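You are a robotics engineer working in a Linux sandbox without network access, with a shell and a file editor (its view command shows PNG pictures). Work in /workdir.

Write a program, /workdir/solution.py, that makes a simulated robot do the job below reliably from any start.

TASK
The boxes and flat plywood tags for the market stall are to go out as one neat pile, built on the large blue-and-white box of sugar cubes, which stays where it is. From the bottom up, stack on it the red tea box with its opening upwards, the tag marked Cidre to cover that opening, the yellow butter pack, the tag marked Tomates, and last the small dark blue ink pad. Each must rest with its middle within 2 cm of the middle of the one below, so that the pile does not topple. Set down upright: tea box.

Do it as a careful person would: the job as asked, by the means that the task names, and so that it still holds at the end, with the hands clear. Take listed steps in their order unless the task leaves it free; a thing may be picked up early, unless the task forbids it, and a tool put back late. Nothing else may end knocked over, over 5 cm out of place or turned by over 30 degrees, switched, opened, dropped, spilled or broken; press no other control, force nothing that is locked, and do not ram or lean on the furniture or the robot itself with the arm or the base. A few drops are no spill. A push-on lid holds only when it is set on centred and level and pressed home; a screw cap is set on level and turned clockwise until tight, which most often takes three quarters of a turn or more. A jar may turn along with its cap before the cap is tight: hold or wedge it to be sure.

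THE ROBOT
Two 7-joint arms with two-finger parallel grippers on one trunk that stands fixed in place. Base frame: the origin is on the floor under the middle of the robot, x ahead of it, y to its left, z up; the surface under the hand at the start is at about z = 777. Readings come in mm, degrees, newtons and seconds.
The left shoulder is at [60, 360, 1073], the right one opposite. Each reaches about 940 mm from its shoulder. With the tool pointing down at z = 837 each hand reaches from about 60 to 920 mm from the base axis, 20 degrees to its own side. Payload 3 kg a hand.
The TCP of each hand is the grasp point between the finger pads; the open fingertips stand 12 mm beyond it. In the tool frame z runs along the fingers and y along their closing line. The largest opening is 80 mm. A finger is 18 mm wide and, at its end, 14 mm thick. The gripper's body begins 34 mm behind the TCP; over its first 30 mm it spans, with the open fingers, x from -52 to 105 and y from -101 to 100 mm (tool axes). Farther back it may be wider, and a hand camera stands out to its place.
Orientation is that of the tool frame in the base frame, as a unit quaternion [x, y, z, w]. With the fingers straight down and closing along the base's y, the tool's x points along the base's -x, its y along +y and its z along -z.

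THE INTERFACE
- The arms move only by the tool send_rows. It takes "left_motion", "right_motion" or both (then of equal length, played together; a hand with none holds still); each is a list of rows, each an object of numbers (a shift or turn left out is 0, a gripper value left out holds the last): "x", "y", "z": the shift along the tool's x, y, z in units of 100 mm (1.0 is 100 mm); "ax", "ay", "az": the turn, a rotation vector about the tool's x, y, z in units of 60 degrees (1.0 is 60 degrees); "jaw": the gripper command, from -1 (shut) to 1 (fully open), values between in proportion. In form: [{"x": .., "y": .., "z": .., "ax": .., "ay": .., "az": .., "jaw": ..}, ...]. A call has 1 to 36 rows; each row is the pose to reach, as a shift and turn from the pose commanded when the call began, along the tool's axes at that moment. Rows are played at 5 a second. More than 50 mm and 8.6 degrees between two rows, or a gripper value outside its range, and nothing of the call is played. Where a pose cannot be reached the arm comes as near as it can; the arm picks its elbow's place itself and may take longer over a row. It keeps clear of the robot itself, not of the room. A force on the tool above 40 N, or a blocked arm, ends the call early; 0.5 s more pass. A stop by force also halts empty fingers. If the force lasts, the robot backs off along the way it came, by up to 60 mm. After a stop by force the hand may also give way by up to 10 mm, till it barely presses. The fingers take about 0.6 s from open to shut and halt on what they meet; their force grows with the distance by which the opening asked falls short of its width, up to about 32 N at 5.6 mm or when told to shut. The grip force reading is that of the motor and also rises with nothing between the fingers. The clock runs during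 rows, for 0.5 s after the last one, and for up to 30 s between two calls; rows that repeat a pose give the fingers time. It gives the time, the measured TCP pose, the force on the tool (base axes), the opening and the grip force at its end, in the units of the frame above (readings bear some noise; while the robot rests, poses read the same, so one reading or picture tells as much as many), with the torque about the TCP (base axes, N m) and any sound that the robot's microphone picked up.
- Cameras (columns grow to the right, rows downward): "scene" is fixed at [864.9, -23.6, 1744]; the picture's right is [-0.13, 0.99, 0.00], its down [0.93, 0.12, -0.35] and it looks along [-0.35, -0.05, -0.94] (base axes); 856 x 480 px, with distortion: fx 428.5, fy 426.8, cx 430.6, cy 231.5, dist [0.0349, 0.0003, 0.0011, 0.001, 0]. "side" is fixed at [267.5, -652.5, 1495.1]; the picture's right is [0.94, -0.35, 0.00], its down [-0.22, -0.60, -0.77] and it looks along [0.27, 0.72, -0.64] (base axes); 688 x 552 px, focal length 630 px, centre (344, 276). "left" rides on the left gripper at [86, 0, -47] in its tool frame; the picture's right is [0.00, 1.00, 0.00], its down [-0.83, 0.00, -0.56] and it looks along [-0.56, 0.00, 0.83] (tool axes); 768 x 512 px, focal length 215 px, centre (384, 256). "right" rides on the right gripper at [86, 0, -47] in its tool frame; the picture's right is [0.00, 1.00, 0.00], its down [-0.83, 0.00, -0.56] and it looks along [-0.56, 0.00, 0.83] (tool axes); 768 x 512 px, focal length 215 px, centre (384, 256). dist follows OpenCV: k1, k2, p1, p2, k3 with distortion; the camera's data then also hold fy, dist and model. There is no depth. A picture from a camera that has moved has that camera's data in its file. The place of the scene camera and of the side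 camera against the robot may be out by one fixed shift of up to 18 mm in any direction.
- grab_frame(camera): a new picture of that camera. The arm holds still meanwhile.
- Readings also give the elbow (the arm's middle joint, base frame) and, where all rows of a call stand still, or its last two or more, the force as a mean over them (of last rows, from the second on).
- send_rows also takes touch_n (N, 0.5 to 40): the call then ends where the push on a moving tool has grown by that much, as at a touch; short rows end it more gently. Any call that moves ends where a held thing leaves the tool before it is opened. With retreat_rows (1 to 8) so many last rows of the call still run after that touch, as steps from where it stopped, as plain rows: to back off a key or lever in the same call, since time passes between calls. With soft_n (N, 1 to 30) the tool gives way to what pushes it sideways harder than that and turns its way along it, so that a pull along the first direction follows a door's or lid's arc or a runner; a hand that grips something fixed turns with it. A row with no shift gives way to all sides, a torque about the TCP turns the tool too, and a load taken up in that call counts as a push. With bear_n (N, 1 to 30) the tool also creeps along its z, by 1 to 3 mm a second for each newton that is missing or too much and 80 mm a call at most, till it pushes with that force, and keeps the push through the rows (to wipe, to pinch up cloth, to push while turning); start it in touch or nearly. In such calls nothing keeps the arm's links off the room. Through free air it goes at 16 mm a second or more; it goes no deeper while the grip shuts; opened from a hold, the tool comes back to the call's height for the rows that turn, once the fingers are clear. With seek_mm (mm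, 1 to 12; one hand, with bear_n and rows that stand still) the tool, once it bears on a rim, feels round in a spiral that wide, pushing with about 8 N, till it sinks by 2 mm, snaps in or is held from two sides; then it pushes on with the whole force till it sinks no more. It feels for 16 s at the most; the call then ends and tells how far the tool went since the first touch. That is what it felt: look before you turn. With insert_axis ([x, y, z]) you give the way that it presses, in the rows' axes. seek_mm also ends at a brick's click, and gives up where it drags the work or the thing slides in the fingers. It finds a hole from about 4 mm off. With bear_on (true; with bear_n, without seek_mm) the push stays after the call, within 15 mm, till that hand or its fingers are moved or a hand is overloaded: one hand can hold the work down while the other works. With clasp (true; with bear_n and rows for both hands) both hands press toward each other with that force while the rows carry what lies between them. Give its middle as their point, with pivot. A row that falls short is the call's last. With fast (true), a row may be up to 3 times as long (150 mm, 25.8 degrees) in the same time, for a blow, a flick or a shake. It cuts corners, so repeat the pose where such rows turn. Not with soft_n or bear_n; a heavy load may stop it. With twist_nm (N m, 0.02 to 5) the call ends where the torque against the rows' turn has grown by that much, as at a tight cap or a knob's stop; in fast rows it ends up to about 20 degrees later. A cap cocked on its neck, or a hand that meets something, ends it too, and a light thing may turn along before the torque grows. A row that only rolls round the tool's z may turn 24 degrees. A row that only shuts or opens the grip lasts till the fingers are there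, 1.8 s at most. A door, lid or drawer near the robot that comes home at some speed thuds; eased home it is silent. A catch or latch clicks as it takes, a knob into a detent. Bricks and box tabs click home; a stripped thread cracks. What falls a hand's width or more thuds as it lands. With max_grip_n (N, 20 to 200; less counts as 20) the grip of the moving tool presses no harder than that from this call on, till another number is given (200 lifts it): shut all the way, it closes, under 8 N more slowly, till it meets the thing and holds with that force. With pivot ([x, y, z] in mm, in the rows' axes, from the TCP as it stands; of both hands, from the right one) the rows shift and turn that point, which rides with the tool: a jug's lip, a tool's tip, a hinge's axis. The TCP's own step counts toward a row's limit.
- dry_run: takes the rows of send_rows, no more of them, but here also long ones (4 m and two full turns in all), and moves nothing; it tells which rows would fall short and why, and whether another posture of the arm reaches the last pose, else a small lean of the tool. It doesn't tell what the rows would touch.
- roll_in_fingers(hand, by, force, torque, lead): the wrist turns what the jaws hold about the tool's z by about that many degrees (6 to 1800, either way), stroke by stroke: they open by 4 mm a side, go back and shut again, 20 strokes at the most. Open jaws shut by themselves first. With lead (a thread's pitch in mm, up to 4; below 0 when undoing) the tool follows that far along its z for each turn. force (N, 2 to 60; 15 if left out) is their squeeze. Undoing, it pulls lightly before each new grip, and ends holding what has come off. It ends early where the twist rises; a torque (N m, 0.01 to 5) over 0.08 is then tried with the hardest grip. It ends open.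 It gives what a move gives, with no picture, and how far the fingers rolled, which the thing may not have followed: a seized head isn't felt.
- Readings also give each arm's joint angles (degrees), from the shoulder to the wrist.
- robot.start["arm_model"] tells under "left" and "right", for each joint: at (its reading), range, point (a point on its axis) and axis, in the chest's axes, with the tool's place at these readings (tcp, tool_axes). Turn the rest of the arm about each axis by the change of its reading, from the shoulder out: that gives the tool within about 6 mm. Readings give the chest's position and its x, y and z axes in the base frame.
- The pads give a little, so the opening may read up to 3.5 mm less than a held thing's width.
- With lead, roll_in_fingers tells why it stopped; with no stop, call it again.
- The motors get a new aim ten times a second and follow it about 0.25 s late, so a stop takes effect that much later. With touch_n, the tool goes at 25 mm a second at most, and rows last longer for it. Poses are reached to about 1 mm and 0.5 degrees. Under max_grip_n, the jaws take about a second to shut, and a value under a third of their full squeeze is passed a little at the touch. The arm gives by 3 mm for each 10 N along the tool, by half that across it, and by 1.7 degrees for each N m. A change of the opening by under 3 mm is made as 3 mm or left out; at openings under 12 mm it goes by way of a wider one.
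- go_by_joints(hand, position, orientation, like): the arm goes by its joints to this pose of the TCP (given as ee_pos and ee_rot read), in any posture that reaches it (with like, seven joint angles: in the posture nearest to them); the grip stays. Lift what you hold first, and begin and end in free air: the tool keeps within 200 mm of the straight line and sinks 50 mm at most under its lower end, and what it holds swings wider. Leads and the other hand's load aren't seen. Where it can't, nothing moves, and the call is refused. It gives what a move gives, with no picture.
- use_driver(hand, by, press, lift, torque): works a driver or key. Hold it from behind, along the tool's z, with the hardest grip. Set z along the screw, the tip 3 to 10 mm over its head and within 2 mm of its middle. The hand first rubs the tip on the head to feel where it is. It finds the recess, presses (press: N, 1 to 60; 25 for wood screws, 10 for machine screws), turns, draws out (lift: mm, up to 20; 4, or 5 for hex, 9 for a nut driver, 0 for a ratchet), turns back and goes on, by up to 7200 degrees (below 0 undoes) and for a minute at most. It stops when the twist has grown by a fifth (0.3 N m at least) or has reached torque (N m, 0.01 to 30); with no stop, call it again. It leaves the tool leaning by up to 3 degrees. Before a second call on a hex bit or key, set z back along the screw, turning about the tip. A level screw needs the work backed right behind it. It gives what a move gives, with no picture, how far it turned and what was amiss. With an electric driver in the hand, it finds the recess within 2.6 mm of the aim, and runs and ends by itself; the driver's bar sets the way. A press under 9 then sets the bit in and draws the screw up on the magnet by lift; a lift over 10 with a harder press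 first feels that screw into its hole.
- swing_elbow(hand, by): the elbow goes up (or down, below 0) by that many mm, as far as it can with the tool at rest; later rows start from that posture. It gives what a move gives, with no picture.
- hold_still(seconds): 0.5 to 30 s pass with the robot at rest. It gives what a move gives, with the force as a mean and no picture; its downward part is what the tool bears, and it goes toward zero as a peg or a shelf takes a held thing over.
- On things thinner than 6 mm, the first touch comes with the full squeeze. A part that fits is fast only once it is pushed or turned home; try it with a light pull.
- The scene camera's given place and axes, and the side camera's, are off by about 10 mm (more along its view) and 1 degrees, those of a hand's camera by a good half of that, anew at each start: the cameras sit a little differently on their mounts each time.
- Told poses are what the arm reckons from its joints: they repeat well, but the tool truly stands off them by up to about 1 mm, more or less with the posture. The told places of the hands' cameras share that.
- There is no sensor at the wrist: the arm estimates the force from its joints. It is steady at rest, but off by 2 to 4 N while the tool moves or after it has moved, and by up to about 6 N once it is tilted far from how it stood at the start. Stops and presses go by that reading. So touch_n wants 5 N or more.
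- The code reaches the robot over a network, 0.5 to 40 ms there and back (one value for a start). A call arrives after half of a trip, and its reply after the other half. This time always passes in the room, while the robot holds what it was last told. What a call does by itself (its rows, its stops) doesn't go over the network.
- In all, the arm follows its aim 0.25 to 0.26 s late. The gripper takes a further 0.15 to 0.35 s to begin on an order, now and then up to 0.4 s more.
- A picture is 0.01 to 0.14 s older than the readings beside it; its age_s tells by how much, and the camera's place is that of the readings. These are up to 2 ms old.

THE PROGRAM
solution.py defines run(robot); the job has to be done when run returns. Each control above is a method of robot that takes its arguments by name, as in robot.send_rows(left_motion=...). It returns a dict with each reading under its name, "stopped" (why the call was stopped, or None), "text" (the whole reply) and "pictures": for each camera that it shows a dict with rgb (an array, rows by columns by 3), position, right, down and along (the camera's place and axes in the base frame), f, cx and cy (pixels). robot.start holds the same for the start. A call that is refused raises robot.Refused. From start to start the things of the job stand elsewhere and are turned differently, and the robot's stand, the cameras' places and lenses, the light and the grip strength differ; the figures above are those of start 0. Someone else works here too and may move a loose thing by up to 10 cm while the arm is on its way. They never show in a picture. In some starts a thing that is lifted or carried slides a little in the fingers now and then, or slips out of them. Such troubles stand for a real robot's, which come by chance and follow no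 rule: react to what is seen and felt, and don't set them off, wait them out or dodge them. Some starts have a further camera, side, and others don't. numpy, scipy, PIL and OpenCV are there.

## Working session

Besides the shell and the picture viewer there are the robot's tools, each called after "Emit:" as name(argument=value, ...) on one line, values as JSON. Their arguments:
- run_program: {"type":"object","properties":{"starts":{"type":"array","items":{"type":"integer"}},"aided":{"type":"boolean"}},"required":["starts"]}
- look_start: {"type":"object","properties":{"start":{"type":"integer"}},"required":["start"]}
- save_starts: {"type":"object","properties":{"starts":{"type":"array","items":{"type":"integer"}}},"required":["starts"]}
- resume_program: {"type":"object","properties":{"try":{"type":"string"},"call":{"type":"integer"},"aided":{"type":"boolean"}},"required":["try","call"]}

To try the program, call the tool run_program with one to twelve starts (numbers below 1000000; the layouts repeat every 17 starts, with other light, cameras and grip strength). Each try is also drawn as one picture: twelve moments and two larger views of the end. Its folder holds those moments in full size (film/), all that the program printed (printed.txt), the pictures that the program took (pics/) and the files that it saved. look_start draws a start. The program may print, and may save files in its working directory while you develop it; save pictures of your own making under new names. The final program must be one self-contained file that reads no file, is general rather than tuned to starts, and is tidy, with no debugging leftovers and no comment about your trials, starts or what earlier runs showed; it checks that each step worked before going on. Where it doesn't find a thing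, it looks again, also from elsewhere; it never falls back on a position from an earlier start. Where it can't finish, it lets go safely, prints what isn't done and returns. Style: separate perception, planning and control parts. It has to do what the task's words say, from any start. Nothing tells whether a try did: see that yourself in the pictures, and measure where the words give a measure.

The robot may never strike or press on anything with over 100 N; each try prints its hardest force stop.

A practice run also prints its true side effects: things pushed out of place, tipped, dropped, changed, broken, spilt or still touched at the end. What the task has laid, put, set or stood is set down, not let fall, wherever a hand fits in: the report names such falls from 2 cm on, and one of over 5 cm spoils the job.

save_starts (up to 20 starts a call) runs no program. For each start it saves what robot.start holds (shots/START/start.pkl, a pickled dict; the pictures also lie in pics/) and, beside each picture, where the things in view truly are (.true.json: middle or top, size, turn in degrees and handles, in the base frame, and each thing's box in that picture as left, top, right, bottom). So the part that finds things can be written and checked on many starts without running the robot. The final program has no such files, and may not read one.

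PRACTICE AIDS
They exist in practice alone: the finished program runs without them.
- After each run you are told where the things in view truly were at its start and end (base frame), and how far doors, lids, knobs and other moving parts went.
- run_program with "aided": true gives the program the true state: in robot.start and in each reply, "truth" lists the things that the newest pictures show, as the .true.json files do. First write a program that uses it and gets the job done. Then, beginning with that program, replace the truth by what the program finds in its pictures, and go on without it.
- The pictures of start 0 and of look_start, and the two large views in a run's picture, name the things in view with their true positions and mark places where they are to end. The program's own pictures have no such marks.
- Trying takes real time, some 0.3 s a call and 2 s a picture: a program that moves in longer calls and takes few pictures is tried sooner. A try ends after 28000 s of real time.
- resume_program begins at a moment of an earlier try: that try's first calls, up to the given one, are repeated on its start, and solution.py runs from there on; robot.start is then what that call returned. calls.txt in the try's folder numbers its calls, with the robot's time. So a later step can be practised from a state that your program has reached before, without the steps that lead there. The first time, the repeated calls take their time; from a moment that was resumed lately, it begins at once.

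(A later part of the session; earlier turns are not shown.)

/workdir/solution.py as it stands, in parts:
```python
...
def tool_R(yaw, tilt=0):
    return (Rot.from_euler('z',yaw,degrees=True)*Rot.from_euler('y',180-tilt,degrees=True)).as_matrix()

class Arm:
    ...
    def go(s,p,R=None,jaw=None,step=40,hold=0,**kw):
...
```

```bash
cd /workdir; ls -R runs/002_start0 | head -60; grep -v '^     ' runs/002_start0/printed.txt | cut -c1-1500; cat runs/002_start0/calls.txt | cut -c1-200
```

```text
runs/002_start0:
calls.txt
film
film.png
pics
printed.txt
solution.py

runs/002_start0/film:
00_0s.png
01_0s.png
02_6s.png
03_6s.png
04_11s.png
05_11s.png
06_17s.png
07_17s.png
08_22s.png
09_22s.png
10_24s.png
11_24s.png

runs/002_start0/pics:
000_left.json
000_left.png
000_right.json
000_right.png
000_scene.json
000_scene.png
000_side.json
000_side.png
004_left.json
004_left.png
006_left.json
006_left.png
012_left.json
012_left.png
015_left.json
015_left.png
017_left.json
017_left.png
018_side.json
018_side.png
021_left.json
021_left.png
024_left.json
024_left.png
026_left.json
026_left.png
031_left.json
031_left.png
032_side.json
032_side.png
['Refused', 'start']
[{'name': 'tea box', 'centre': [855.0, 28.0, 816.0], 'size': [140.0, 66.0, 78.0], 'yaw': -49.0, 'tilt': 0, 'foot_top_z': [777.0, 855.0]}, {'name': 'sugar box', 'centre': [702.0, -85.0, 804.0], 'size': [170.0, 112.0, 54.0], 'yaw': -50.0, 'tilt': 0, 'foot_top_z': [777.0, 831.0]}, {'name': 'plywood crate tag', 'centre': [413.0, -27.0, 778.0], 'size': [100.0, 70.0, 3.0], 'yaw': -49.0, 'tilt': 0, 'foot_top_z': [777.0, 780.0]}, {'name': 'butter pack', 'centre': [741.0, -286.0, 797.0], 'size': [100.0, 62.0, 40.0], 'yaw': -49.0, 'tilt': 0, 'foot_top_z': [777.0, 817.0]}, {'name': 'plywood crate tag', 'centre': [629.0, 158.0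, 778.0], 'size': [100.0, 70.0, 3.0], 'yaw': -49.0, 'tilt': 0, 'foot_top_z': [777.0, 780.0]}, {'name': 'ink pad', 'centre': [399.0, -109.0, 784.0], 'size': [90.0, 60.0, 14.0], 'yaw': -49.0, 'tilt': 0, 'foot_top_z': [777.0, 791.0]}, {'name': 'clothes peg jaw', 'centre': [737.0, 171.0, 782.0], 'moves': 'turns', 'axis': [0.0, 0.0, -1.0], 'pivot': [741.0, 171.0, 782.0], 'now': -0.0, 'shut_open': [0.0, 17.0]}, {'name': 'clothes peg', 'centre': [746.0, 173.0, 782.0], 'size': [72.0, 8.0, 10.0], 'yaw': -69.0, 'tilt': 0, 'foot_top_z': [777.0, 787.0]}, {'name': 'clothes peg jaw', 'centre': [742.0, 232.0, 782.0], 'moves': 'turns', 'axis': [0.0, 0.0, -1.0], 'pivot': [744.0, 236.0, 782.0], 'now': -0.0, 'shut_open': [0.0, 17.0]}, {'name': 'clothes peg', 'centre': [746.0, 240.0, 782.0], 'size': [72.0, 8.0, 10.0], 'yaw': -19.0, 'tilt': 0, 'foot_top_z': [777.0, 787.0]}, {'name': 'cl
{'stopped': None, 'text': 'left hand would fall short: row 1, 2, 3 (row 1: the arm is stretched; short by 67.0 mm and 9.0 degrees; no clear posture reaches the last pose from here)', 'left hand would fall short': 'row 1, 2, 3 (row 1: the arm is stretched; short by 67.0 mm and 9.0 degrees; no clear posture reaches the last pose from here)', 'pictures': {}}
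{'stopped': None, 'text': 'every row is in reach', 'every row is in reach': '', 'pictures': {}}
go [629. 158. 860.] -> [629.1 157.9 859.8] rot err [-0.05 -0.1   0.18] F [0.5, 0.1, 1.2] w 80.1 0.0 None t 2.1 real 2.0 [] [9.6, 26.9, 10.1, 115.6, -7.3, 38.0, -24.8]
time_s: 2.1
left_ee_pos: [629.1, 157.9, 859.8]
left_ee_rot: [0.416, 0.909, 0.0, 0.001]
left_wrist_force: [0.5, 0.1, 1.2]
left_ft_torque: [-0.15, -0.1, -0.09]
left_grip_width: 80.1
left_grip_force: 0.0
left_joint angles: [9.6, 26.9, 10.1, 115.6, -7.3, 38.0, -24.8]
left_elbow: [270.2, 310.0, 1317.9]
right_ee_pos: [491.4, -233.7, 1094.0]
right_ee_rot: [0.0, 1.0, -0.001, -0.003]
right_wrist_force: [0.4, 0.9, 0.0]
right_ft_torque: [-0.25, 0.15, -0.12]
right_grip_width: 80.1
right_grip_force: 0.1
right_joint angles: [7.0, -18.0, 8.7, 134.2, 2.9, 63.8, 13.9]
right_elbow: [38.9, -349.9, 1398.9]
left joints allow a turn about the tool's z of: [210.0, -180.0]
chest position: [-0.0, -0.2, 1073.1]
chest axes: [[1.0, 0.0, -0.0001], [0.0, 1.0, 0.0001], [0.0001, -0.0001, 1.0]]
dict_keys(['stopped', 'text', 'time_s', 'left_ee_pos', 'left_ee_rot', 'left_wrist_force', 'left_ft_torque', 'left_grip_width', 'left_grip_force', 'left_joint angles', 'left_elbow', 'right_ee_pos', 'right_ee_rot', 'right_wrist_force', 'right_ft_torque', 'right_grip_width', 'right_grip_force', 'right_joint angles', 'right_elbow', "left joints allow a turn about the tool's z of", 'chest position', 'chest axes', 'truth', 'pictures'])
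0.6271162033081055 taken dict_keys(['stopped', 'text', 'taken', 'truth', 'pictures'])
go [629. 158. 800.] -> [628.3 158.1 800. ] rot err [ 0.16 -0.2   0.13] F [-1.2, -1.6, 1.1] w 80.1 0.0 None t 3.1 real 1.0 [] [10.6, 34.0, 8.8, 114.8, -9.0, 31.8, -23.5]
go [629. 158. 783.] -> [629.5 158.  789.6] rot err [ 0.01 -0.26  0.03] F [0.2, -2.0, 1.6] w 80.1 0.0 stopped in row 11 (left hand): the force on the tool changed by as much as was asked; the commanded pose now lies on the row's line, as far along as the tool got t 5.8 real 2.6 [] [10.8, 35.4, 8.5, 114.2, -9.3, 30.9, -23.3]
time_s: 5.8
left_ee_pos: [629.5, 158.0, 789.6]
left_ee_rot: [0.415, 0.91, -0.001, 0.002]
left_wrist_force: [0.2, -2.0, 1.6]
left_ft_torque: [0.17, 0.02, -0.03]
left_grip_width: 80.1
left_grip_force: 0.0
left_joint angles: [10.8, 35.4, 8.5, 114.2, -9.3, 30.9, -23.3]
left_elbow: [302.9, 301.1, 1282.9]
right_ee_pos: [491.4, -233.6, 1094.1]
right_ee_rot: [0.0, 1.0, -0.001, -0.003]
right_wrist_force: [0.4, 0.6, 0.1]
right_ft_torque: [-0.17, 0.04, -0.03]
right_grip_width: 80.1
right_grip_force: 0.1
right_joint angles: [7.0, -18.0, 8.7, 134.2, 2.9, 63.8, 13.9]
right_elbow: [38.9, -349.9, 1398.9]
left joints allow a turn about the tool's z of: [210.0, -180.0]
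chest position: [-0.1, -0.1, 1073.1]
chest axes: [[1.0, 0.0, 0.0], [0.0, 1.0, 0.0], [0.0, 0.0, 1.0]]
stopped in row 11 (left hand): the force on the tool changed by as much as was asked; the commanded pose now lies on the row's line, as far along as the tool got
go [629.5 158.  789.6] -> [628.4 157.9 789.8] rot err [ 0.01 -0.26  0.13] F [0.3, -2.0, 2.6] w 80.1 0.2 None t 7.0 real 1.5 [] [10.8, 35.3, 8.5, 114.4, -9.3, 30.8, -23.3]
go [629.5 158.  790.6] -> [628.6 157.9 790.6] rot err [ 0.01 -0.26  0.03] F [0.2, -1.9, 2.1] w 80.1 0.1 None t 8.1 real 1.1 [] [10.7, 35.2, 8.5, 114.4, -9.3, 30.9, -23.3]
go [629.5 158.  791.1] -> [628.6 157.9 790.6] rot err [ 0.01 -0.26  0.03] F [0.2, -2.0, 2.1] w 80.1 0.1 None t 9.2 real 1.0 [] [10.8, 35.2, 8.5, 114.4, -9.3, 30.9, -23.3]
go [629.5 158.  791.1] -> [628.6 157.9 790.6] rot err [ 0.01 -0.26  0.03] F [0.2, -2.1, 2.1] w 69.2 17.6 None t 11.2 real 2.8 [] [10.8, 35.2, 8.5, 114.4, -9.3, 30.9, -23.3]
time_s: 11.2
left_ee_pos: [628.6, 157.9, 790.6]
left_ee_rot: [0.415, 0.91, -0.001, 0.002]
left_wrist_force: [0.2, -2.1, 2.1]
left_mean force: [0.21, -2.02, 2.14]
left_ft_torque: [0.2, 0.06, 0.04]
left_grip_width: 69.2
left_grip_force: 17.6
left_joint angles: [10.8, 35.2, 8.5, 114.4, -9.3, 30.9, -23.3]
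left_elbow: [302.0, 302.1, 1283.8]
right_ee_pos: [491.4, -233.6, 1094.1]
right_ee_rot: [0.0, 1.0, -0.001, -0.003]
right_wrist_force: [0.5, 0.5, 0.2]
right_mean force: [0.44, 0.57, 0.16]
right_ft_torque: [-0.16, 0.05, -0.03]
right_grip_width: 80.1
right_grip_force: 0.0
right_joint angles: [7.0, -18.0, 8.7, 134.2, 2.9, 63.8, 13.9]
right_elbow: [38.9, -349.9, 1398.9]
left joints allow a turn about the tool's z of: [210.0, -180.0]
chest position: [-0.1, -0.1, 1073.1]
chest axes: [[1.0, 0.0, 0.0], [0.0, 1.0, 0.0], [0.0, 0.0, 1.0]]
go [629.5 158.  821.1] -> [628.9 158.2 820.9] rot err [ 0.06 -0.15  0.03] F [-0.2, -1.7, 0.5] w 69.2 17.1 None t 12.3 real 2.0 [] [10.1, 31.4, 9.3, 115.3, -8.5, 33.8, -23.9]
go [629. 158. 900.] -> [627.9 158.1 899.8] rot err [ 0.06 -0.15  0.03] F [-0.4, -1.9, 0.1] w 69.2 17.5 None t 13.5 real 2.1 [] [8.8, 22.4, 11.1, 115.6, -6.0, 42.4, -25.5]
go [850.  30. 900.] -> [805.5  54.9 899.2] rot err [ 0.06 -0.15  0.03] F [0.9, -0.8, 1.0] w 69.2 17.4 None t 15.9 real 4.5 [] [19.1, 69.2, 9.0, 33.7, -8.4, 77.4, -24.8]
go [855.  28. 878.] -> [807.   53.9 889.5] rot err [ 0.06 -0.15  0.03] F [-0.8, -1.8, 0.0] w 69.2 17.2 None t 16.6 real 1.3 [] [20.4, 74.7, 7.3, 24.7, -7.0, 80.6, -25.6]
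go [855.  28. 860.] -> [806.6  53.9 871.3] rot err [ 0.01 -0.26  0.03] F [0.0, -0.2, 2.8] w 69.2 17.5 None t 19.6 real 5.2 [] [20.1, 71.8, 6.3, 32.7, -6.0, 75.4, -25.4]
go [855.  28. 861.] -> [806.5  53.9 871.1] rot err [ 0.06 -0.15  0.03] F [0.4, -0.4, 0.6] w 69.2 17.4 None t 20.7 real 2.4 [] [20.1, 71.8, 6.3, 32.8, -6.0, 75.4, -25.4]
go [855.  28. 861.] -> [806.1  54.4 871.3] rot err [ 0.06 -0.15  0.03] F [0.4, -0.2, 1.0] w 80.1 0.1 None t 22.5 real 2.5 [] [20.0, 71.0, 6.3, 34.2, -6.0, 74.8, -25.4]
go [855.  28. 921.] -> [804.9  54.9 931.9] rot err [-0.04 -0.36  0.03] F [1.4, -2.2, 1.6] w 80.1 0.0 None t 23.7 real 1.7 [] [21.4, 72.7, 3.5, 22.2, -3.2, 84.9, -26.3]
1 0.1 s dry_run
2 0.1 s dry_run
3 2.1 s send_rows
4 2.1 s grab_frame
5 3.1 s send_rows
6 3.1 s grab_frame
7 5.8 s send_rows
8 7.0 s send_rows
9 8.1 s send_rows
10 9.2 s send_rows
11 9.2 s grab_frame
12 11.2 s send_rows
13 11.2 s grab_frame
14 12.3 s send_rows
15 12.3 s grab_frame
16 12.4 s grab_frame
17 13.5 s send_rows
18 15.9 s send_rows
19 15.9 s grab_frame
20 16.6 s send_rows
21 16.6 s grab_frame
22 19.6 s send_rows
23 19.6 s grab_frame
24 20.7 s send_rows
25 22.5 s send_rows
26 23.7 s send_rows
27 23.7 s grab_frame
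28 23.7 s grab_frame
```

View /workdir/runs/002_start0/film.png

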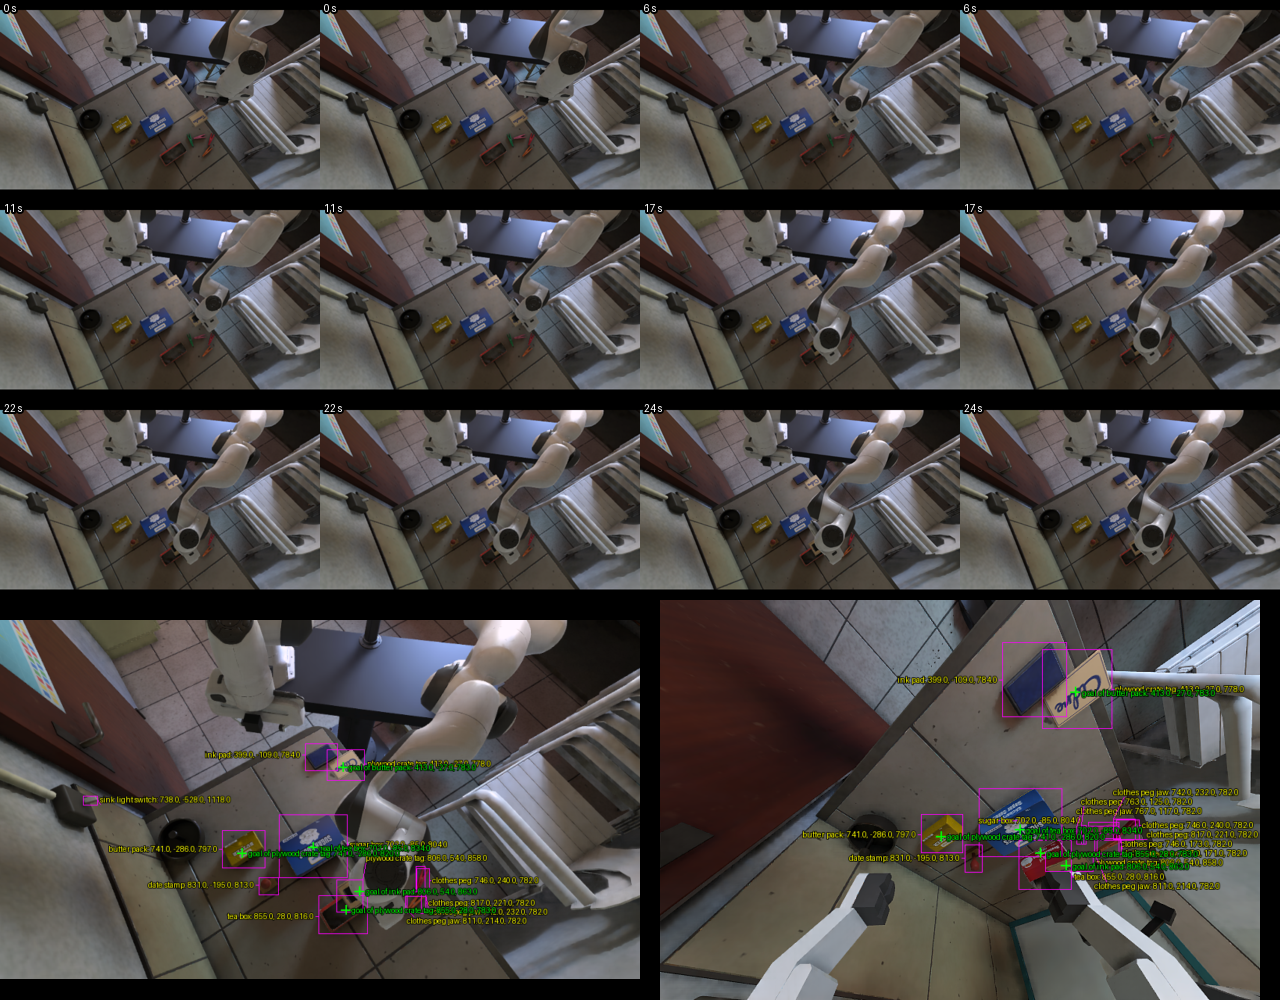

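```bash
cd /workdir; cat > tools/mont.py <<'E'
import cv2,numpy as np,sys,os
def mont(files,out,cols=2,w=768):
    ims=[]
    for f in files:
        im=cv2.imread(f) if isinstance(f,str) else f
        h=int(w*2/3); s=min(w/im.shape[1],h/im.shape[0]); im=cv2.resize(im,None,fx=s,fy=s,interpolation=cv2.INTER_AREA)
        c=np.zeros((h,w,3),np.uint8); c[:im.shape[0],:im.shape[1]]=im[:h,:w]
        if isinstance(f,str): cv2.putText(c,os.path.basename(f),(5,18),0,.6,(0,255,255),1)
        ims.append(c)
    while len(ims)%cols: ims.append(np.zeros_like(ims[0]))
    cv2.imwrite(out,np.vstack([np.hstack(ims[i:i+cols]) for i in range(0,len(ims),cols)]))
if __name__=='__main__':
    mont(sys.argv[4:],sys.argv[1],int(sys.argv[2]),int(sys.argv[3]))
E
P=runs/002_start0/pics; python3 tools/mont.py viz/m.png 2 768 $P/004_left.png $P/006_left.png $P/015_left.png $P/021_left.png $P/026_left.png $P/031_left.png
```

```text
(no output)
```

View /workdir/viz/m.png

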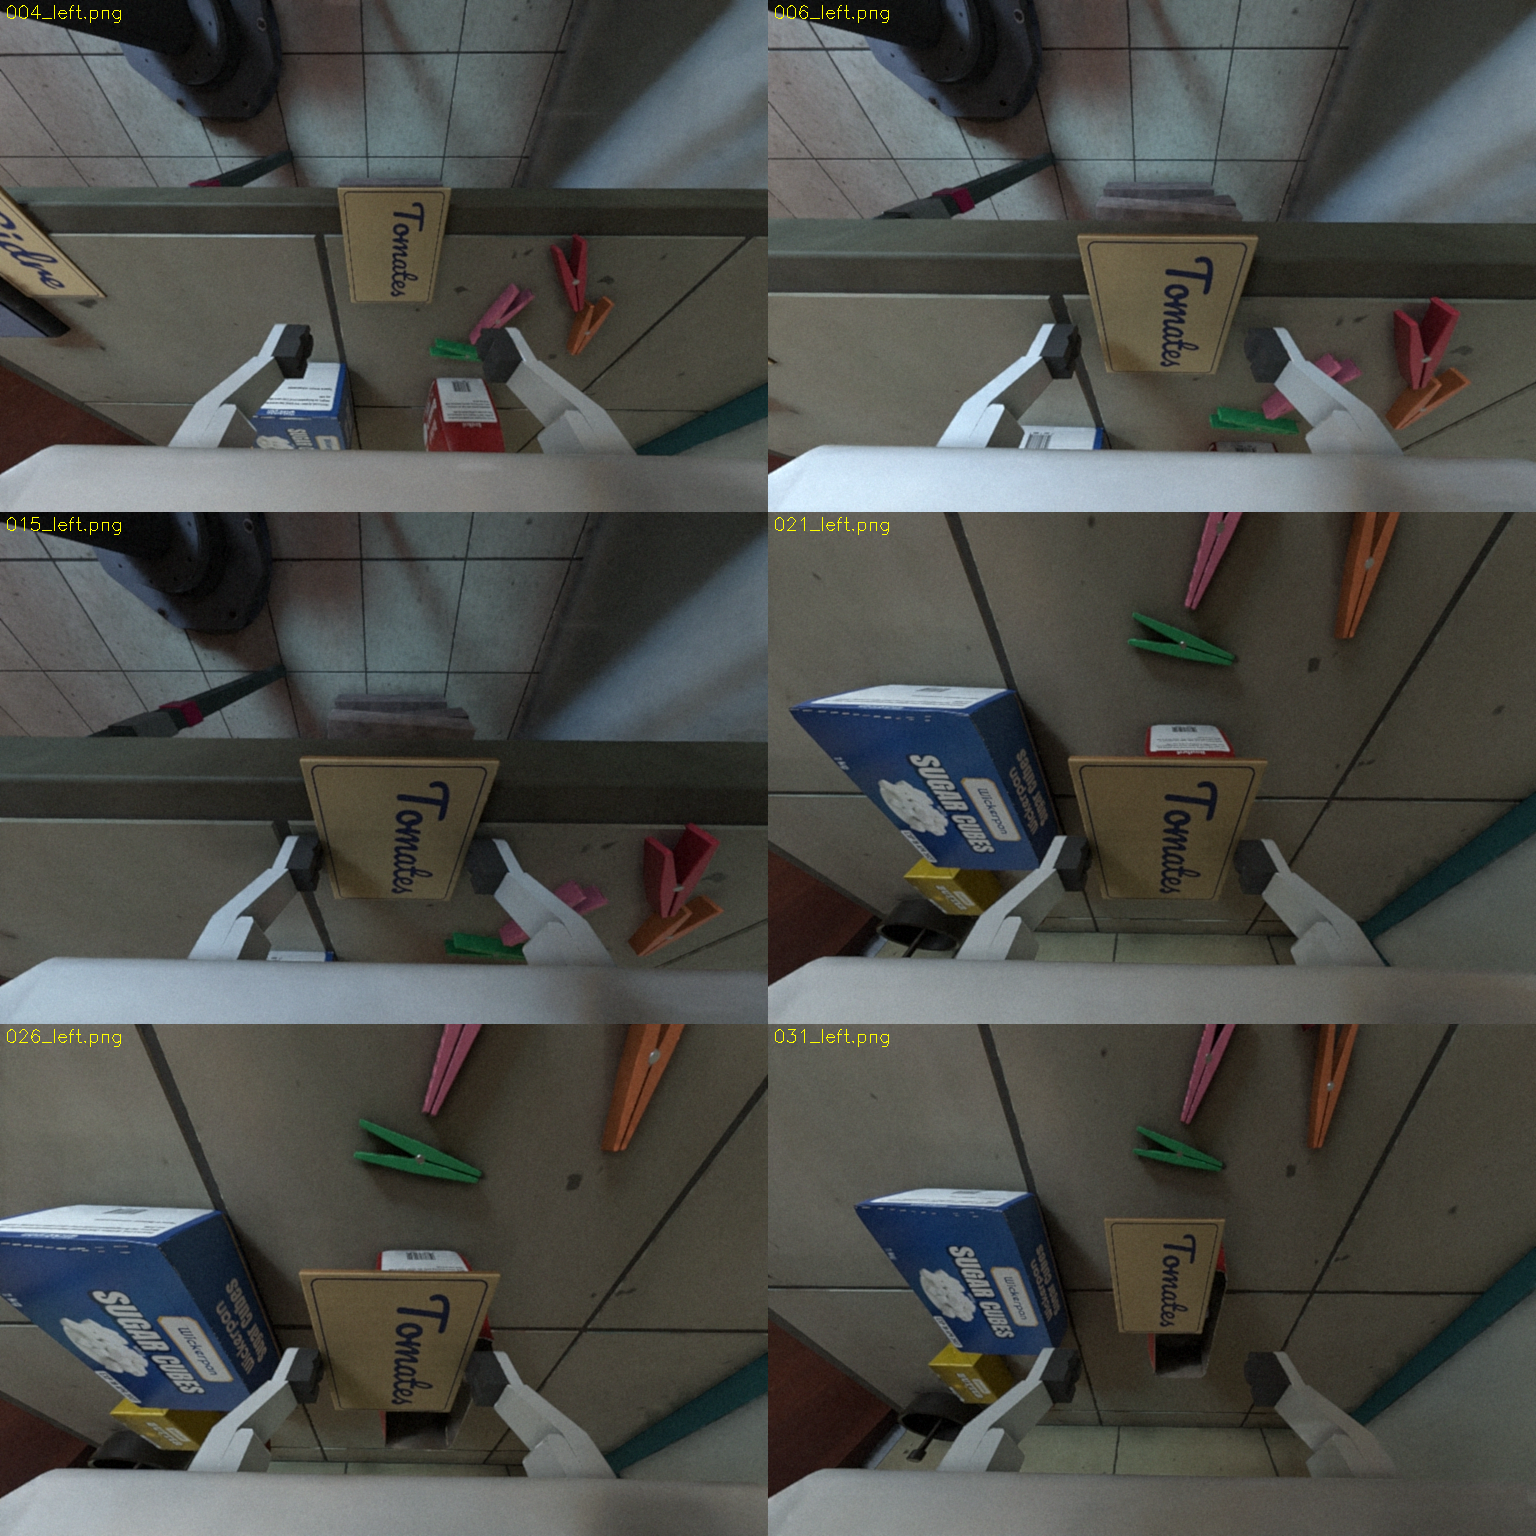

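```bash
cd /workdir; df -h . | tail -1; sed -n '1,/^def run/p' solution.py | head -n -1 > tools/expbase.py
cat >> tools/expbase.py <<'E'
def truth(robot,name,near=None,cam='left'):
    o=robot.grab_frame(camera=cam)
    c=[t for t in o['truth'] if name in t['name']]
    if near is not None: c.sort(key=lambda t:np.linalg.norm(np.array(t['centre'][:2])-np.array(near)[:2]))
    print('    TRUTH',c[0] if c else None)
    return c[0] if c else None
E
cp tools/expbase.py solution.py; cat >> solution.py <<'E'
def run(robot):
    L=Arm(robot,'left')
    yaw=-44; a=np.array([np.cos(np.radians(yaw)),np.sin(np.radians(yaw)),0]); b=np.array([-a[1],a[0],0]); Z=np.array([0,0,1.])
    tea=np.array([731,3,847.]); tag=np.array([647,138,769.])
    L.go(tea+Z*90+a*40,tool_R(yaw)); truth(robot,'tea')
    L.go(tea+Z*35+a*40,tool_R(yaw)); truth(robot,'tea')
    L.go(tea+Z*35,tool_R(yaw+90)); truth(robot,'tea')
    L.go(tea+Z*35,tool_R(yaw)); truth(robot,'tea')
    L.go(tea+Z*35,tool_R(yaw-90)); truth(robot,'tea')
    L.go(tea+Z*35,tool_R(yaw-179)); truth(robot,'tea')
    L.go(tea+Z*50,tool_R(yaw))
    # drag
    L.go(tag+Z*120,jaw=-1)
    t=truth(robot,'tag',tag); tag[:2]=t['centre'][:2]
    L.go(tag+Z*25)
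    L.go(tag+Z*8,step=1.5,touch_n=5)
    L.go(L.cp+a*40-b*30,step=5,bear_n=6)
    L.go(L.p+Z*50,jaw=-1); L.cp=L.p.copy()
    t=truth(robot,'tag',tag); print('expected',tag+a*40-b*30); tag[:2]=t['centre'][:2]
    L.go(tag+Z*40,tool_R(t['yaw']),jaw=1,hold=3)
    L.go(tag+Z*22)
    L.go(tag+Z*5,step=1.5,touch_n=5)
    L.go(L.cp+Z*0.7,jaw=-1,max_grip_n=20,hold=3)
    L.go(L.cp+Z*120)
    for off in [0,3,-3,5,-5,8,-8,12,-12]:
        L.go(tea+b*off+Z*40,tool_R(yaw))
        L.go(tea+b*off+Z*22)
        L.go(tea+b*off+Z*0,step=1.0,touch_n=5)
        z=L.p[2]
        L.go(L.cp,jaw=1,hold=3)
        L.go(L.cp+Z*30,step=15)
        print('OFFSET',off); t=truth(robot,'tag',tea); print('across',(np.array(t['centre'])-tea)@b)
        L.go(L.cp,jaw=-1,hold=3)
        L.go(L.cp-Z*20)
        L.go(L.cp-Z*15,step=1.5,touch_n=8)
        L.go(L.cp+Z*30,step=15)
        L.go(L.cp,jaw=1,hold=3)
        t=truth(robot,'tag',tea); tt=truth(robot,'tea'); tea[:2]=tt['centre'][:2]
        if t['tilt']>8: break
        c=np.array(t['centre']); c[2]=z
        L.go(c+Z*20); L.go(c-Z*1,step=3,touch_n=6)
        L.go(L.cp,jaw=-1,hold=3)
        L.go(L.cp+Z*30,step=15)
E
```

```text
/dev/vda        252G  1.5G   80G   2% /
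```

Emit:
run_program(starts=[2], aided=true)

```text
start 2: the program ran to its end; ended at 169 s after 123 calls; force stops 2, the hardest at 40 N; side effects: none; picture: runs/003_start2/film.png
truly, at the start (base frame, mm): tea box middle [731.0, 3.0, 808.0], turned -44.0 degrees; sugar box middle [679.0, -147.0, 796.0], turned 124.0 degrees; plywood crate tag middle [448.0, -133.0, 770.0], turned -44.0 degrees; butter pack middle [486.0, -284.0, 789.0], turned -44.0 degrees; plywood crate tag middle [647.0, 138.0, 770.0], turned -44.0 degrees; ink pad middle [356.0, -162.0, 776.0], turned -44.0 degrees; clothes peg jaw middle [730.0, 197.0, 774.0], turned to -0.0 degrees (shut 0.0, open 17.0); clothes peg middle [738.0, 200.0, 774.0], turned -64.0 degrees; clothes peg middle [761.0, 153.0, 774.0], turned 31.0 degrees; clothes peg jaw middle [765.0, 145.0, 774.0], turned to -0.0 degrees (shut 0.0, open 17.0); clothes peg jaw middle [731.0, 258.0, 774.0], turned to -0.0 degrees (shut 0.0, open 17.0); clothes peg middle [734.0, 266.0, 774.0], turned -14.0 degrees; clothes peg jaw middle [801.0, 246.0, 774.0], turned to -0.0 degrees (shut 0.0, open 17.0); clothes peg middle [806.0, 253.0, 774.0], turned -34.0 degrees; brown door handle middle [650.0, -685.0, 1041.0], turned to -0.0 degrees (shut 0.0, open 35.0); ashtray middle [792.0, -446.0, 813.0], turned -44.0 degrees
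truly, at the end (base frame, mm): tea box middle [733.0, -4.0, 808.0], turned -44.0 degrees; sugar box middle [679.0, -147.0, 796.0], turned 124.0 degrees; plywood crate tag middle [448.0, -133.0, 770.0], turned -44.0 degrees; butter pack middle [486.0, -284.0, 789.0], turned -44.0 degrees; plywood crate tag middle [740.0, 2.0, 803.0], turned -44.0 degrees; ink pad middle [356.0, -162.0, 776.0], turned -44.0 degrees; clothes peg jaw middle [765.0, 145.0, 774.0], turned to -0.0 degrees (shut 0.0, open 17.0); clothes peg middle [761.0, 153.0, 774.0], turned 31.0 degrees; date stamp middle [854.0, -160.0, 805.0], turned -44.0 degrees; clothes peg jaw middle [730.0, 197.0, 774.0], turned to -0.0 degrees (shut 0.0, open 17.0); clothes peg middle [738.0, 200.0, 774.0], turned -64.0 degrees; clothes peg jaw middle [801.0, 246.0, 774.0], turned to -0.0 degrees (shut 0.0, open 17.0); clothes peg jaw middle [731.0, 258.0, 774.0], turned to -0.0 degrees (shut 0.0, open 17.0); clothes peg middle [806.0, 253.0, 774.0], turned -34.0 degrees; clothes peg middle [734.0, 266.0, 774.0], turned -14.0 degrees; brown door handle middle [650.0, -685.0, 1041.0], turned to -0.0 degrees (shut 0.0, open 35.0)
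truly, parts that move: clothes peg jaw turns from 0 (shut) to 17 (open) degrees: -0 at the start, -0 to -0 on the way, -0 at the end; clothes peg jaw turns from 0 (shut) to 17 (open) degrees: -0 at the start, -0 to -0 on the way, -0 at the end; clothes peg jaw turns from 0 (shut) to 17 (open) degrees: -0 at the start, -0 to -0 on the way, -0 at the end; clothes peg jaw turns from 0 (shut) to 17 (open) degrees: -0 at the start, -0 to -0 on the way, -0 at the end; brown door handle turns from 0 (shut) to 35 (open) degrees: -0 at the start, -0 to -0 on the way, -0 at the end
9.5  -5.4 887.5] rot err [0.17 0.42 0.16] F [-1.7, -3.4, 0.9] w 69.1 17.6 None t 152.1 real 2.1 [] [22.0, 52.2, 10.2, 66.3, -9.0, 62.7, -11.6]
go [739.6   3.8 887. ] -> [739.3   3.7 886.5] rot err [0.17 0.42 0.16] F [-2.2, -2.5, -1.4] w 69.1 18.4 None t 152.8 real 1.9 [] [21.4, 53.4, 10.1, 64.3, -8.9, 63.5, -12.7]
go [739.6   3.8 869. ] -> [739.1   4.1 867.8] rot err [0.21 0.53 0.16] F [-2.0, -1.9, 0.4] w 69.1 17.9 None t 153.7 real 3.7 [] [21.5, 54.8, 9.9, 64.6, -9.1, 61.8, -12.6]
go [739.6   3.8 847. ] -> [738.8   3.8 859.2] rot err [0.17 0.42 0.16] F [-2.3, -1.0, 3.3] w 69.1 18.8 stopped in row 12 (left hand): the force on the tool changed by as much as was asked; the commanded pose now lies on the row's line, as far along as the tool got t 156.6 real 5.9 [] [21.5, 55.5, 9.8, 64.7, -9.1, 61.0, -12.6]
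go [738.8   3.8 859.2] -> [738.8   3.8 859.2] rot err [0.17 0.42 0.16] F [-2.6, -1.3, 0.8] w 80.0 0.0 None t 158.3 real 2.6 [] [21.5, 55.5, 9.8, 64.7, -9.1, 61.0, -12.6]
go [738.8   3.8 889.2] -> [738.8   4.  889.1] rot err [0.28 0.38 0.16] F [-2.5, -0.4, 0.8] w 80.0 0.1 None t 159.2 real 1.1 [] [21.3, 53.0, 10.1, 64.7, -8.9, 63.5, -12.7]
OFFSET 8
    TRUTH {'name': 'plywood crate tag', 'centre': [740.0, 2.0, 803.0], 'size': [100.0, 70.0, 3.0], 'yaw': -44.0, 'tilt': 61, 'foot_top_z': [772.0, 835.0]}
across 7.045309424108588
go [738.8   3.8 889.2] -> [739.3   4.1 889.3] rot err [0.32 0.49 0.16] F [-2.3, -0.2, 1.6] w 0.0 15.5 None t 163.1 real 4.2 [] [21.4, 53.2, 10.1, 64.3, -8.9, 63.7, -12.8]
go [738.8   3.8 869.2] -> [738.7   3.9 869.5] rot err [0.17 0.42 0.16] F [-2.5, -1.0, -0.8] w 0.0 15.7 None t 163.8 real 1.1 [] [21.4, 54.6, 9.9, 64.7, -9.0, 61.8, -12.6]
go [738.8   3.8 854.2] -> [738.8   3.8 854.3] rot err [0.21 0.53 0.16] F [-0.9, -0.6, 0.4] w 0.0 15.1 None t 166.3 real 2.8 [] [21.5, 56.0, 9.7, 64.6, -9.1, 60.7, -12.6]
go [738.8   3.8 884.2] -> [739.    3.7 884.2] rot err [0.28 0.38 0.16] F [-1.8, -1.1, 0.4] w 0.0 15.5 None t 167.2 real 1.1 [] [21.4, 53.4, 10.0, 64.6, -8.9, 63.1, -12.7]
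go [738.8   3.8 884.2] -> [738.9   3.8 884. ] rot err [0.32 0.49 0.16] F [-1.6, -0.8, 1.4] w 80.0 0.1 None t 169.3 real 2.1 [] [21.4, 53.4, 10.0, 64.6, -8.9, 63.2, -12.7]
    TRUTH {'name': 'plywood crate tag', 'centre': [740.0, 2.0, 803.0], 'size': [100.0, 70.0, 3.0], 'yaw': -44.0, 'tilt': 61, 'foot_top_z': [772.0, 835.0]}
    TRUTH {'name': 'tea box', 'centre': [733.0, -4.0, 808.0], 'size': [140.0, 66.0, 78.0], 'yaw': -44.0, 'tilt': 0, 'foot_top_z': [769.0, 847.0]}
```

```bash
cd /workdir; sed -e 's/rot err \[[^]]*\]//; s/\[\] \[.*//; s/the force on the tool changed.*got/TOUCH/; s/.size.: \[[^]]*\], //' runs/003_start2/printed.txt | cut -c1-170 | awk 'NR<32 || /TRUTH|OFFSET|across|stopped/'; P=runs/003_start2/pics; python3 tools/mont.py viz/m.png 2 768 $(ls $P/*_left.png | sed -n '2,7p')
```

```text
go [759.8 -24.8 937. ] -> [759.6 -25.2 936. ]  F [1.1, -1.5, 1.2] w 80.0 0.1 None t 2.3 real 2.6 
    TRUTH {'name': 'tea box', 'centre': [731.0, 3.0, 808.0], 'yaw': -44.0, 'tilt': 0, 'foot_top_z': [769.0, 847.0]}
go [759.8 -24.8 882. ] -> [759.9 -25.3 881.5]  F [-3.2, -1.4, 1.4] w 80.0 0.0 None t 3.2 real 1.0 
    TRUTH {'name': 'tea box', 'centre': [731.0, 3.0, 808.0], 'yaw': -44.0, 'tilt': 0, 'foot_top_z': [769.0, 847.0]}
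go [731.   3. 882.] -> [731.2   2.5 882.3]  F [-0.7, -1.0, 1.4] w 80.0 0.1 None t 6.2 real 3.0 
    TRUTH {'name': 'tea box', 'centre': [731.0, 3.0, 808.0], 'yaw': -44.0, 'tilt': 0, 'foot_top_z': [769.0, 847.0]}
go [731.   3. 882.] -> [731.1   2.3 882.1]  F [-1.4, -1.6, -0.7] w 80.0 0.0 None t 9.1 real 3.2 
    TRUTH {'name': 'tea box', 'centre': [731.0, 3.0, 808.0], 'yaw': -44.0, 'tilt': 0, 'foot_top_z': [769.0, 847.0]}
go [731.   3. 882.] -> [730.9   2.6 881.9]  F [-1.0, -1.8, 2.0] w 80.0 0.0 None t 12.0 real 2.9 
    TRUTH {'name': 'tea box', 'centre': [731.0, 3.0, 808.0], 'yaw': -44.0, 'tilt': 0, 'foot_top_z': [769.0, 847.0]}
go [731.   3. 882.] -> [731.3   2.8 882.1]  F [-3.1, -0.6, 0.6] w 80.0 0.0 None t 14.9 real 3.0 
    TRUTH {'name': 'tea box', 'centre': [731.0, 3.0, 808.0], 'yaw': -44.0, 'tilt': 0, 'foot_top_z': [769.0, 847.0]}
go [731.   3. 897.] -> [730.9   2.3 897.3]  F [-1.8, -1.0, 0.5] w 80.0 0.0 None t 20.0 real 5.2 
go [647. 138. 889.] -> [647.  137.9 888.8]  F [-3.8, -2.5, -0.5] w 0.0 21.3 None t 21.3 real 1.6 
    TRUTH {'name': 'plywood crate tag', 'centre': [647.0, 138.0, 770.0], 'yaw': -44.0, 'tilt': 0, 'foot_top_z': [769.0, 772.0]}
go [647. 138. 794.] -> [647.3 137.4 793.8]  F [-1.1, -1.4, 1.4] w 0.0 21.0 None t 22.4 real 1.2 
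go [647. 138. 777.] -> [647.  137.3 784.6]  F [-1.0, -1.1, -0.6] w 0.0 20.8 stopped in row 10 (left hand): TOUCH t 25.0 real 2.9 
go [654.9  87.9 784.6] -> [655.6  90.  784.3]  F [-1.1, 1.6, 6.4] w 0.0 20.8 None t 27.5 real 4.1 
go [655.6  90.  834.3] -> [655.1  90.3 831.1]  F [-1.0, -1.3, 0.2] w 0.0 20.9 None t 28.4 real 1.6 
    TRUTH {'name': 'plywood crate tag', 'centre': [656.0, 92.0, 770.0], 'yaw': -44.0, 'tilt': 0, 'foot_top_z': [769.0, 772.0]}
expected [654.9338409   88.63347117 769.        ]
go [656.  92. 809.] -> [656.3  92.1 809.2]  F [-1.4, -0.9, 1.3] w 80.0 0.0 None t 29.7 real 1.5 
go [656.  92. 791.] -> [656.8  91.9 791.9]  F [-1.9, -1.0, 1.4] w 80.0 0.0 None t 30.4 real 0.9 
go [656.  92. 774.] -> [657.   92.2 781.5]  F [-2.2, -2.0, 1.1] w 80.0 0.1 stopped in row 11 (left hand): TOUCH t 33.1 real 3.2 
go [657.   92.2 782.2] -> [656.9  92.4 781.8]  F [-1.1, -2.2, 0.9] w 69.1 18.2 None t 35.0 real 3.3 
go [657.   92.2 902.2] -> [656.5  92.2 901.9]  F [-1.5, -1.0, -0.1] w 69.1 18.4 None t 36.1 real 1.9 
go [731.   3. 887.] -> [730.2   2.4 886.6]  F [-1.5, -0.9, 0.7] w 69.1 18.3 None t 37.4 real 2.5 
go [731.   3. 869.] -> [730.5   2.3 868.8]  F [-2.3, -0.3, 1.2] w 69.1 18.6 None t 38.1 real 1.4 
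go [731.   3. 847.] -> [730.3   2.7 856.4]  F [-1.5, -0.4, 4.1] w 69.3 16.2 stopped in row 17 (left hand): TOUCH t 42.0 real 7.3 
go [730.3   2.7 856.4] -> [730.3   2.7 855.5]  F [-1.3, 0.6, 0.5] w 80.0 0.0 None t 43.6 real 2.3 
go [730.3   2.7 886.4] -> [730.1   2.4 885.8]  F [-2.8, -1.0, 0.3] w 80.0 0.0 None t 44.6 real 1.3 
OFFSET 0
    TRUTH {'name': 'plywood crate tag', 'centre': [729.0, 3.0, 848.0], 'yaw': -44.0, 'tilt': 0, 'foot_top_z': [847.0, 850.0]}
across -1.3893167409179945
go [730.3   2.7 851.4] -> [730.3   2.6 862.1]  F [-2.4, -1.1, 2.8] w 0.0 14.5 stopped in row 7 (left hand): TOUCH t 51.1 real 3.1 
    TRUTH {'name': 'plywood crate tag', 'centre': [729.0, 3.0, 848.0], 'yaw': -44.0, 'tilt': 0, 'foot_top_z': [847.0, 850.0]}
    TRUTH {'name': 'tea box', 'centre': [734.0, -2.0, 808.0], 'yaw': -44.0, 'tilt': 0, 'foot_top_z': [769.0, 847.0]}
go [7.361e+02 2.000e-01 8.470e+02] -> [ 7.368e+02 -1.000e-01  8.515e+02]  F [-2.7, -0.9, 1.6] w 69.3 15.3 stopped in row 21 (left hand): TOUCH t 65.6 real 8.8 
OFFSET 3
    TRUTH {'name': 'plywood crate tag', 'centre': [736.0, 0.0, 848.0], 'yaw': -44.0, 'tilt': 0, 'foot_top_z': [847.0, 850.0]}
across 2.8279963415952967
go [ 7.368e+02 -1.000e-01  8.615e+02] -> [7.358e+02 7.000e-01 8.626e+02]  F [-1.5, -2.1, 1.3] w 0.0 0.0 stopped in row 1 (left hand): the force on the tool passed its lim
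go [7.358e+02 7.000e-01 8.476e+02] -> [7.364e+02 3.000e-01 8.621e+02]  F [-1.0, -1.6, 2.6] w 0.0 0.2 stopped in row 5 (left hand): TOUCH t 74.2 real 2.7 
    TRUTH {'name': 'plywood crate tag', 'centre': [737.0, 0.0, 848.0], 'yaw': -44.0, 'tilt': 0, 'foot_top_z': [847.0, 850.0]}
    TRUTH {'name': 'tea box', 'centre': [734.0, -2.0, 808.0], 'yaw': -44.0, 'tilt': 0, 'foot_top_z': [769.0, 847.0]}
OFFSET -3
    TRUTH {'name': 'plywood crate tag', 'centre': [731.0, -5.0, 848.0], 'yaw': -44.0, 'tilt': 0, 'foot_top_z': [847.0, 850.0]}
across -4.241994512392945
go [731.9  -4.2 857. ] -> [730.6  -4.1 862.3]  F [-5.3, -0.3, 3.7] w 0.0 15.4 stopped in row 1 (left hand): the force on the tool passed its limit at 40 N (the readings a
go [730.6  -4.1 847.3] -> [731.1  -4.6 862.1]  F [-4.3, -0.9, 1.5] w 0.0 0.1 stopped in row 5 (left hand): TOUCH t 98.3 real 2.8 
    TRUTH {'name': 'plywood crate tag', 'centre': [731.0, -5.0, 848.0], 'yaw': -44.0, 'tilt': 0, 'foot_top_z': [847.0, 850.0]}
    TRUTH {'name': 'tea box', 'centre': [734.0, -2.0, 808.0], 'yaw': -44.0, 'tilt': 0, 'foot_top_z': [769.0, 847.0]}
go [737.5   1.6 847. ] -> [737.7   1.4 858.7]  F [-1.4, -1.1, 1.4] w 69.1 18.0 stopped in row 14 (left hand): TOUCH t 111.9 real 6.5 
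OFFSET 5
    TRUTH {'name': 'plywood crate tag', 'centre': [737.0, 0.0, 848.0], 'yaw': -44.0, 'tilt': 0, 'foot_top_z': [847.0, 850.0]}
across 3.522654712054294
go [737.7   1.4 853.7] -> [737.6   1.6 862. ]  F [-0.7, -1.2, 4.1] w 0.0 16.0 stopped in row 9 (left hand): TOUCH t 121.5 real 3.6 
    TRUTH {'name': 'plywood crate tag', 'centre': [737.0, 0.0, 848.0], 'yaw': -44.0, 'tilt': 0, 'foot_top_z': [847.0, 850.0]}
    TRUTH {'name': 'tea box', 'centre': [734.0, -2.0, 808.0], 'yaw': -44.0, 'tilt': 0, 'foot_top_z': [769.0, 847.0]}
go [730.5  -5.6 847. ] -> [730.4  -5.3 859.3]  F [-0.1, 1.6, 2.0] w 69.1 18.6 stopped in row 13 (left hand): TOUCH t 134.7 real 5.5 
OFFSET -5
    TRUTH {'name': 'plywood crate tag', 'centre': [731.0, -6.0, 848.0], 'yaw': -44.0, 'tilt': 0, 'foot_top_z': [847.0, 850.0]}
across -4.961334312731596
go [730.4  -5.3 854.3] -> [730.8  -5.8 862.3]  F [-0.8, -1.0, 1.9] w 0.0 18.6 stopped in row 9 (left hand): TOUCH t 143.8 real 3.8 
    TRUTH {'name': 'plywood crate tag', 'centre': [730.0, -6.0, 848.0], 'yaw': -44.0, 'tilt': 0, 'foot_top_z': [847.0, 850.0]}
    TRUTH {'name': 'tea box', 'centre': [734.0, -2.0, 808.0], 'yaw': -44.0, 'tilt': 0, 'foot_top_z': [769.0, 847.0]}
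go [739.6   3.8 847. ] -> [738.8   3.8 859.2]  F [-2.3, -1.0, 3.3] w 69.1 18.8 stopped in row 12 (left hand): TOUCH t 156.6 real 5.9 
OFFSET 8
    TRUTH {'name': 'plywood crate tag', 'centre': [740.0, 2.0, 803.0], 'yaw': -44.0, 'tilt': 61, 'foot_top_z': [772.0, 835.0]}
across 7.045309424108588
    TRUTH {'name': 'plywood crate tag', 'centre': [740.0, 2.0, 803.0], 'yaw': -44.0, 'tilt': 61, 'foot_top_z': [772.0, 835.0]}
    TRUTH {'name': 'tea box', 'centre': [733.0, -4.0, 808.0], 'yaw': -44.0, 'tilt': 0, 'foot_top_z': [769.0, 847.0]}
```

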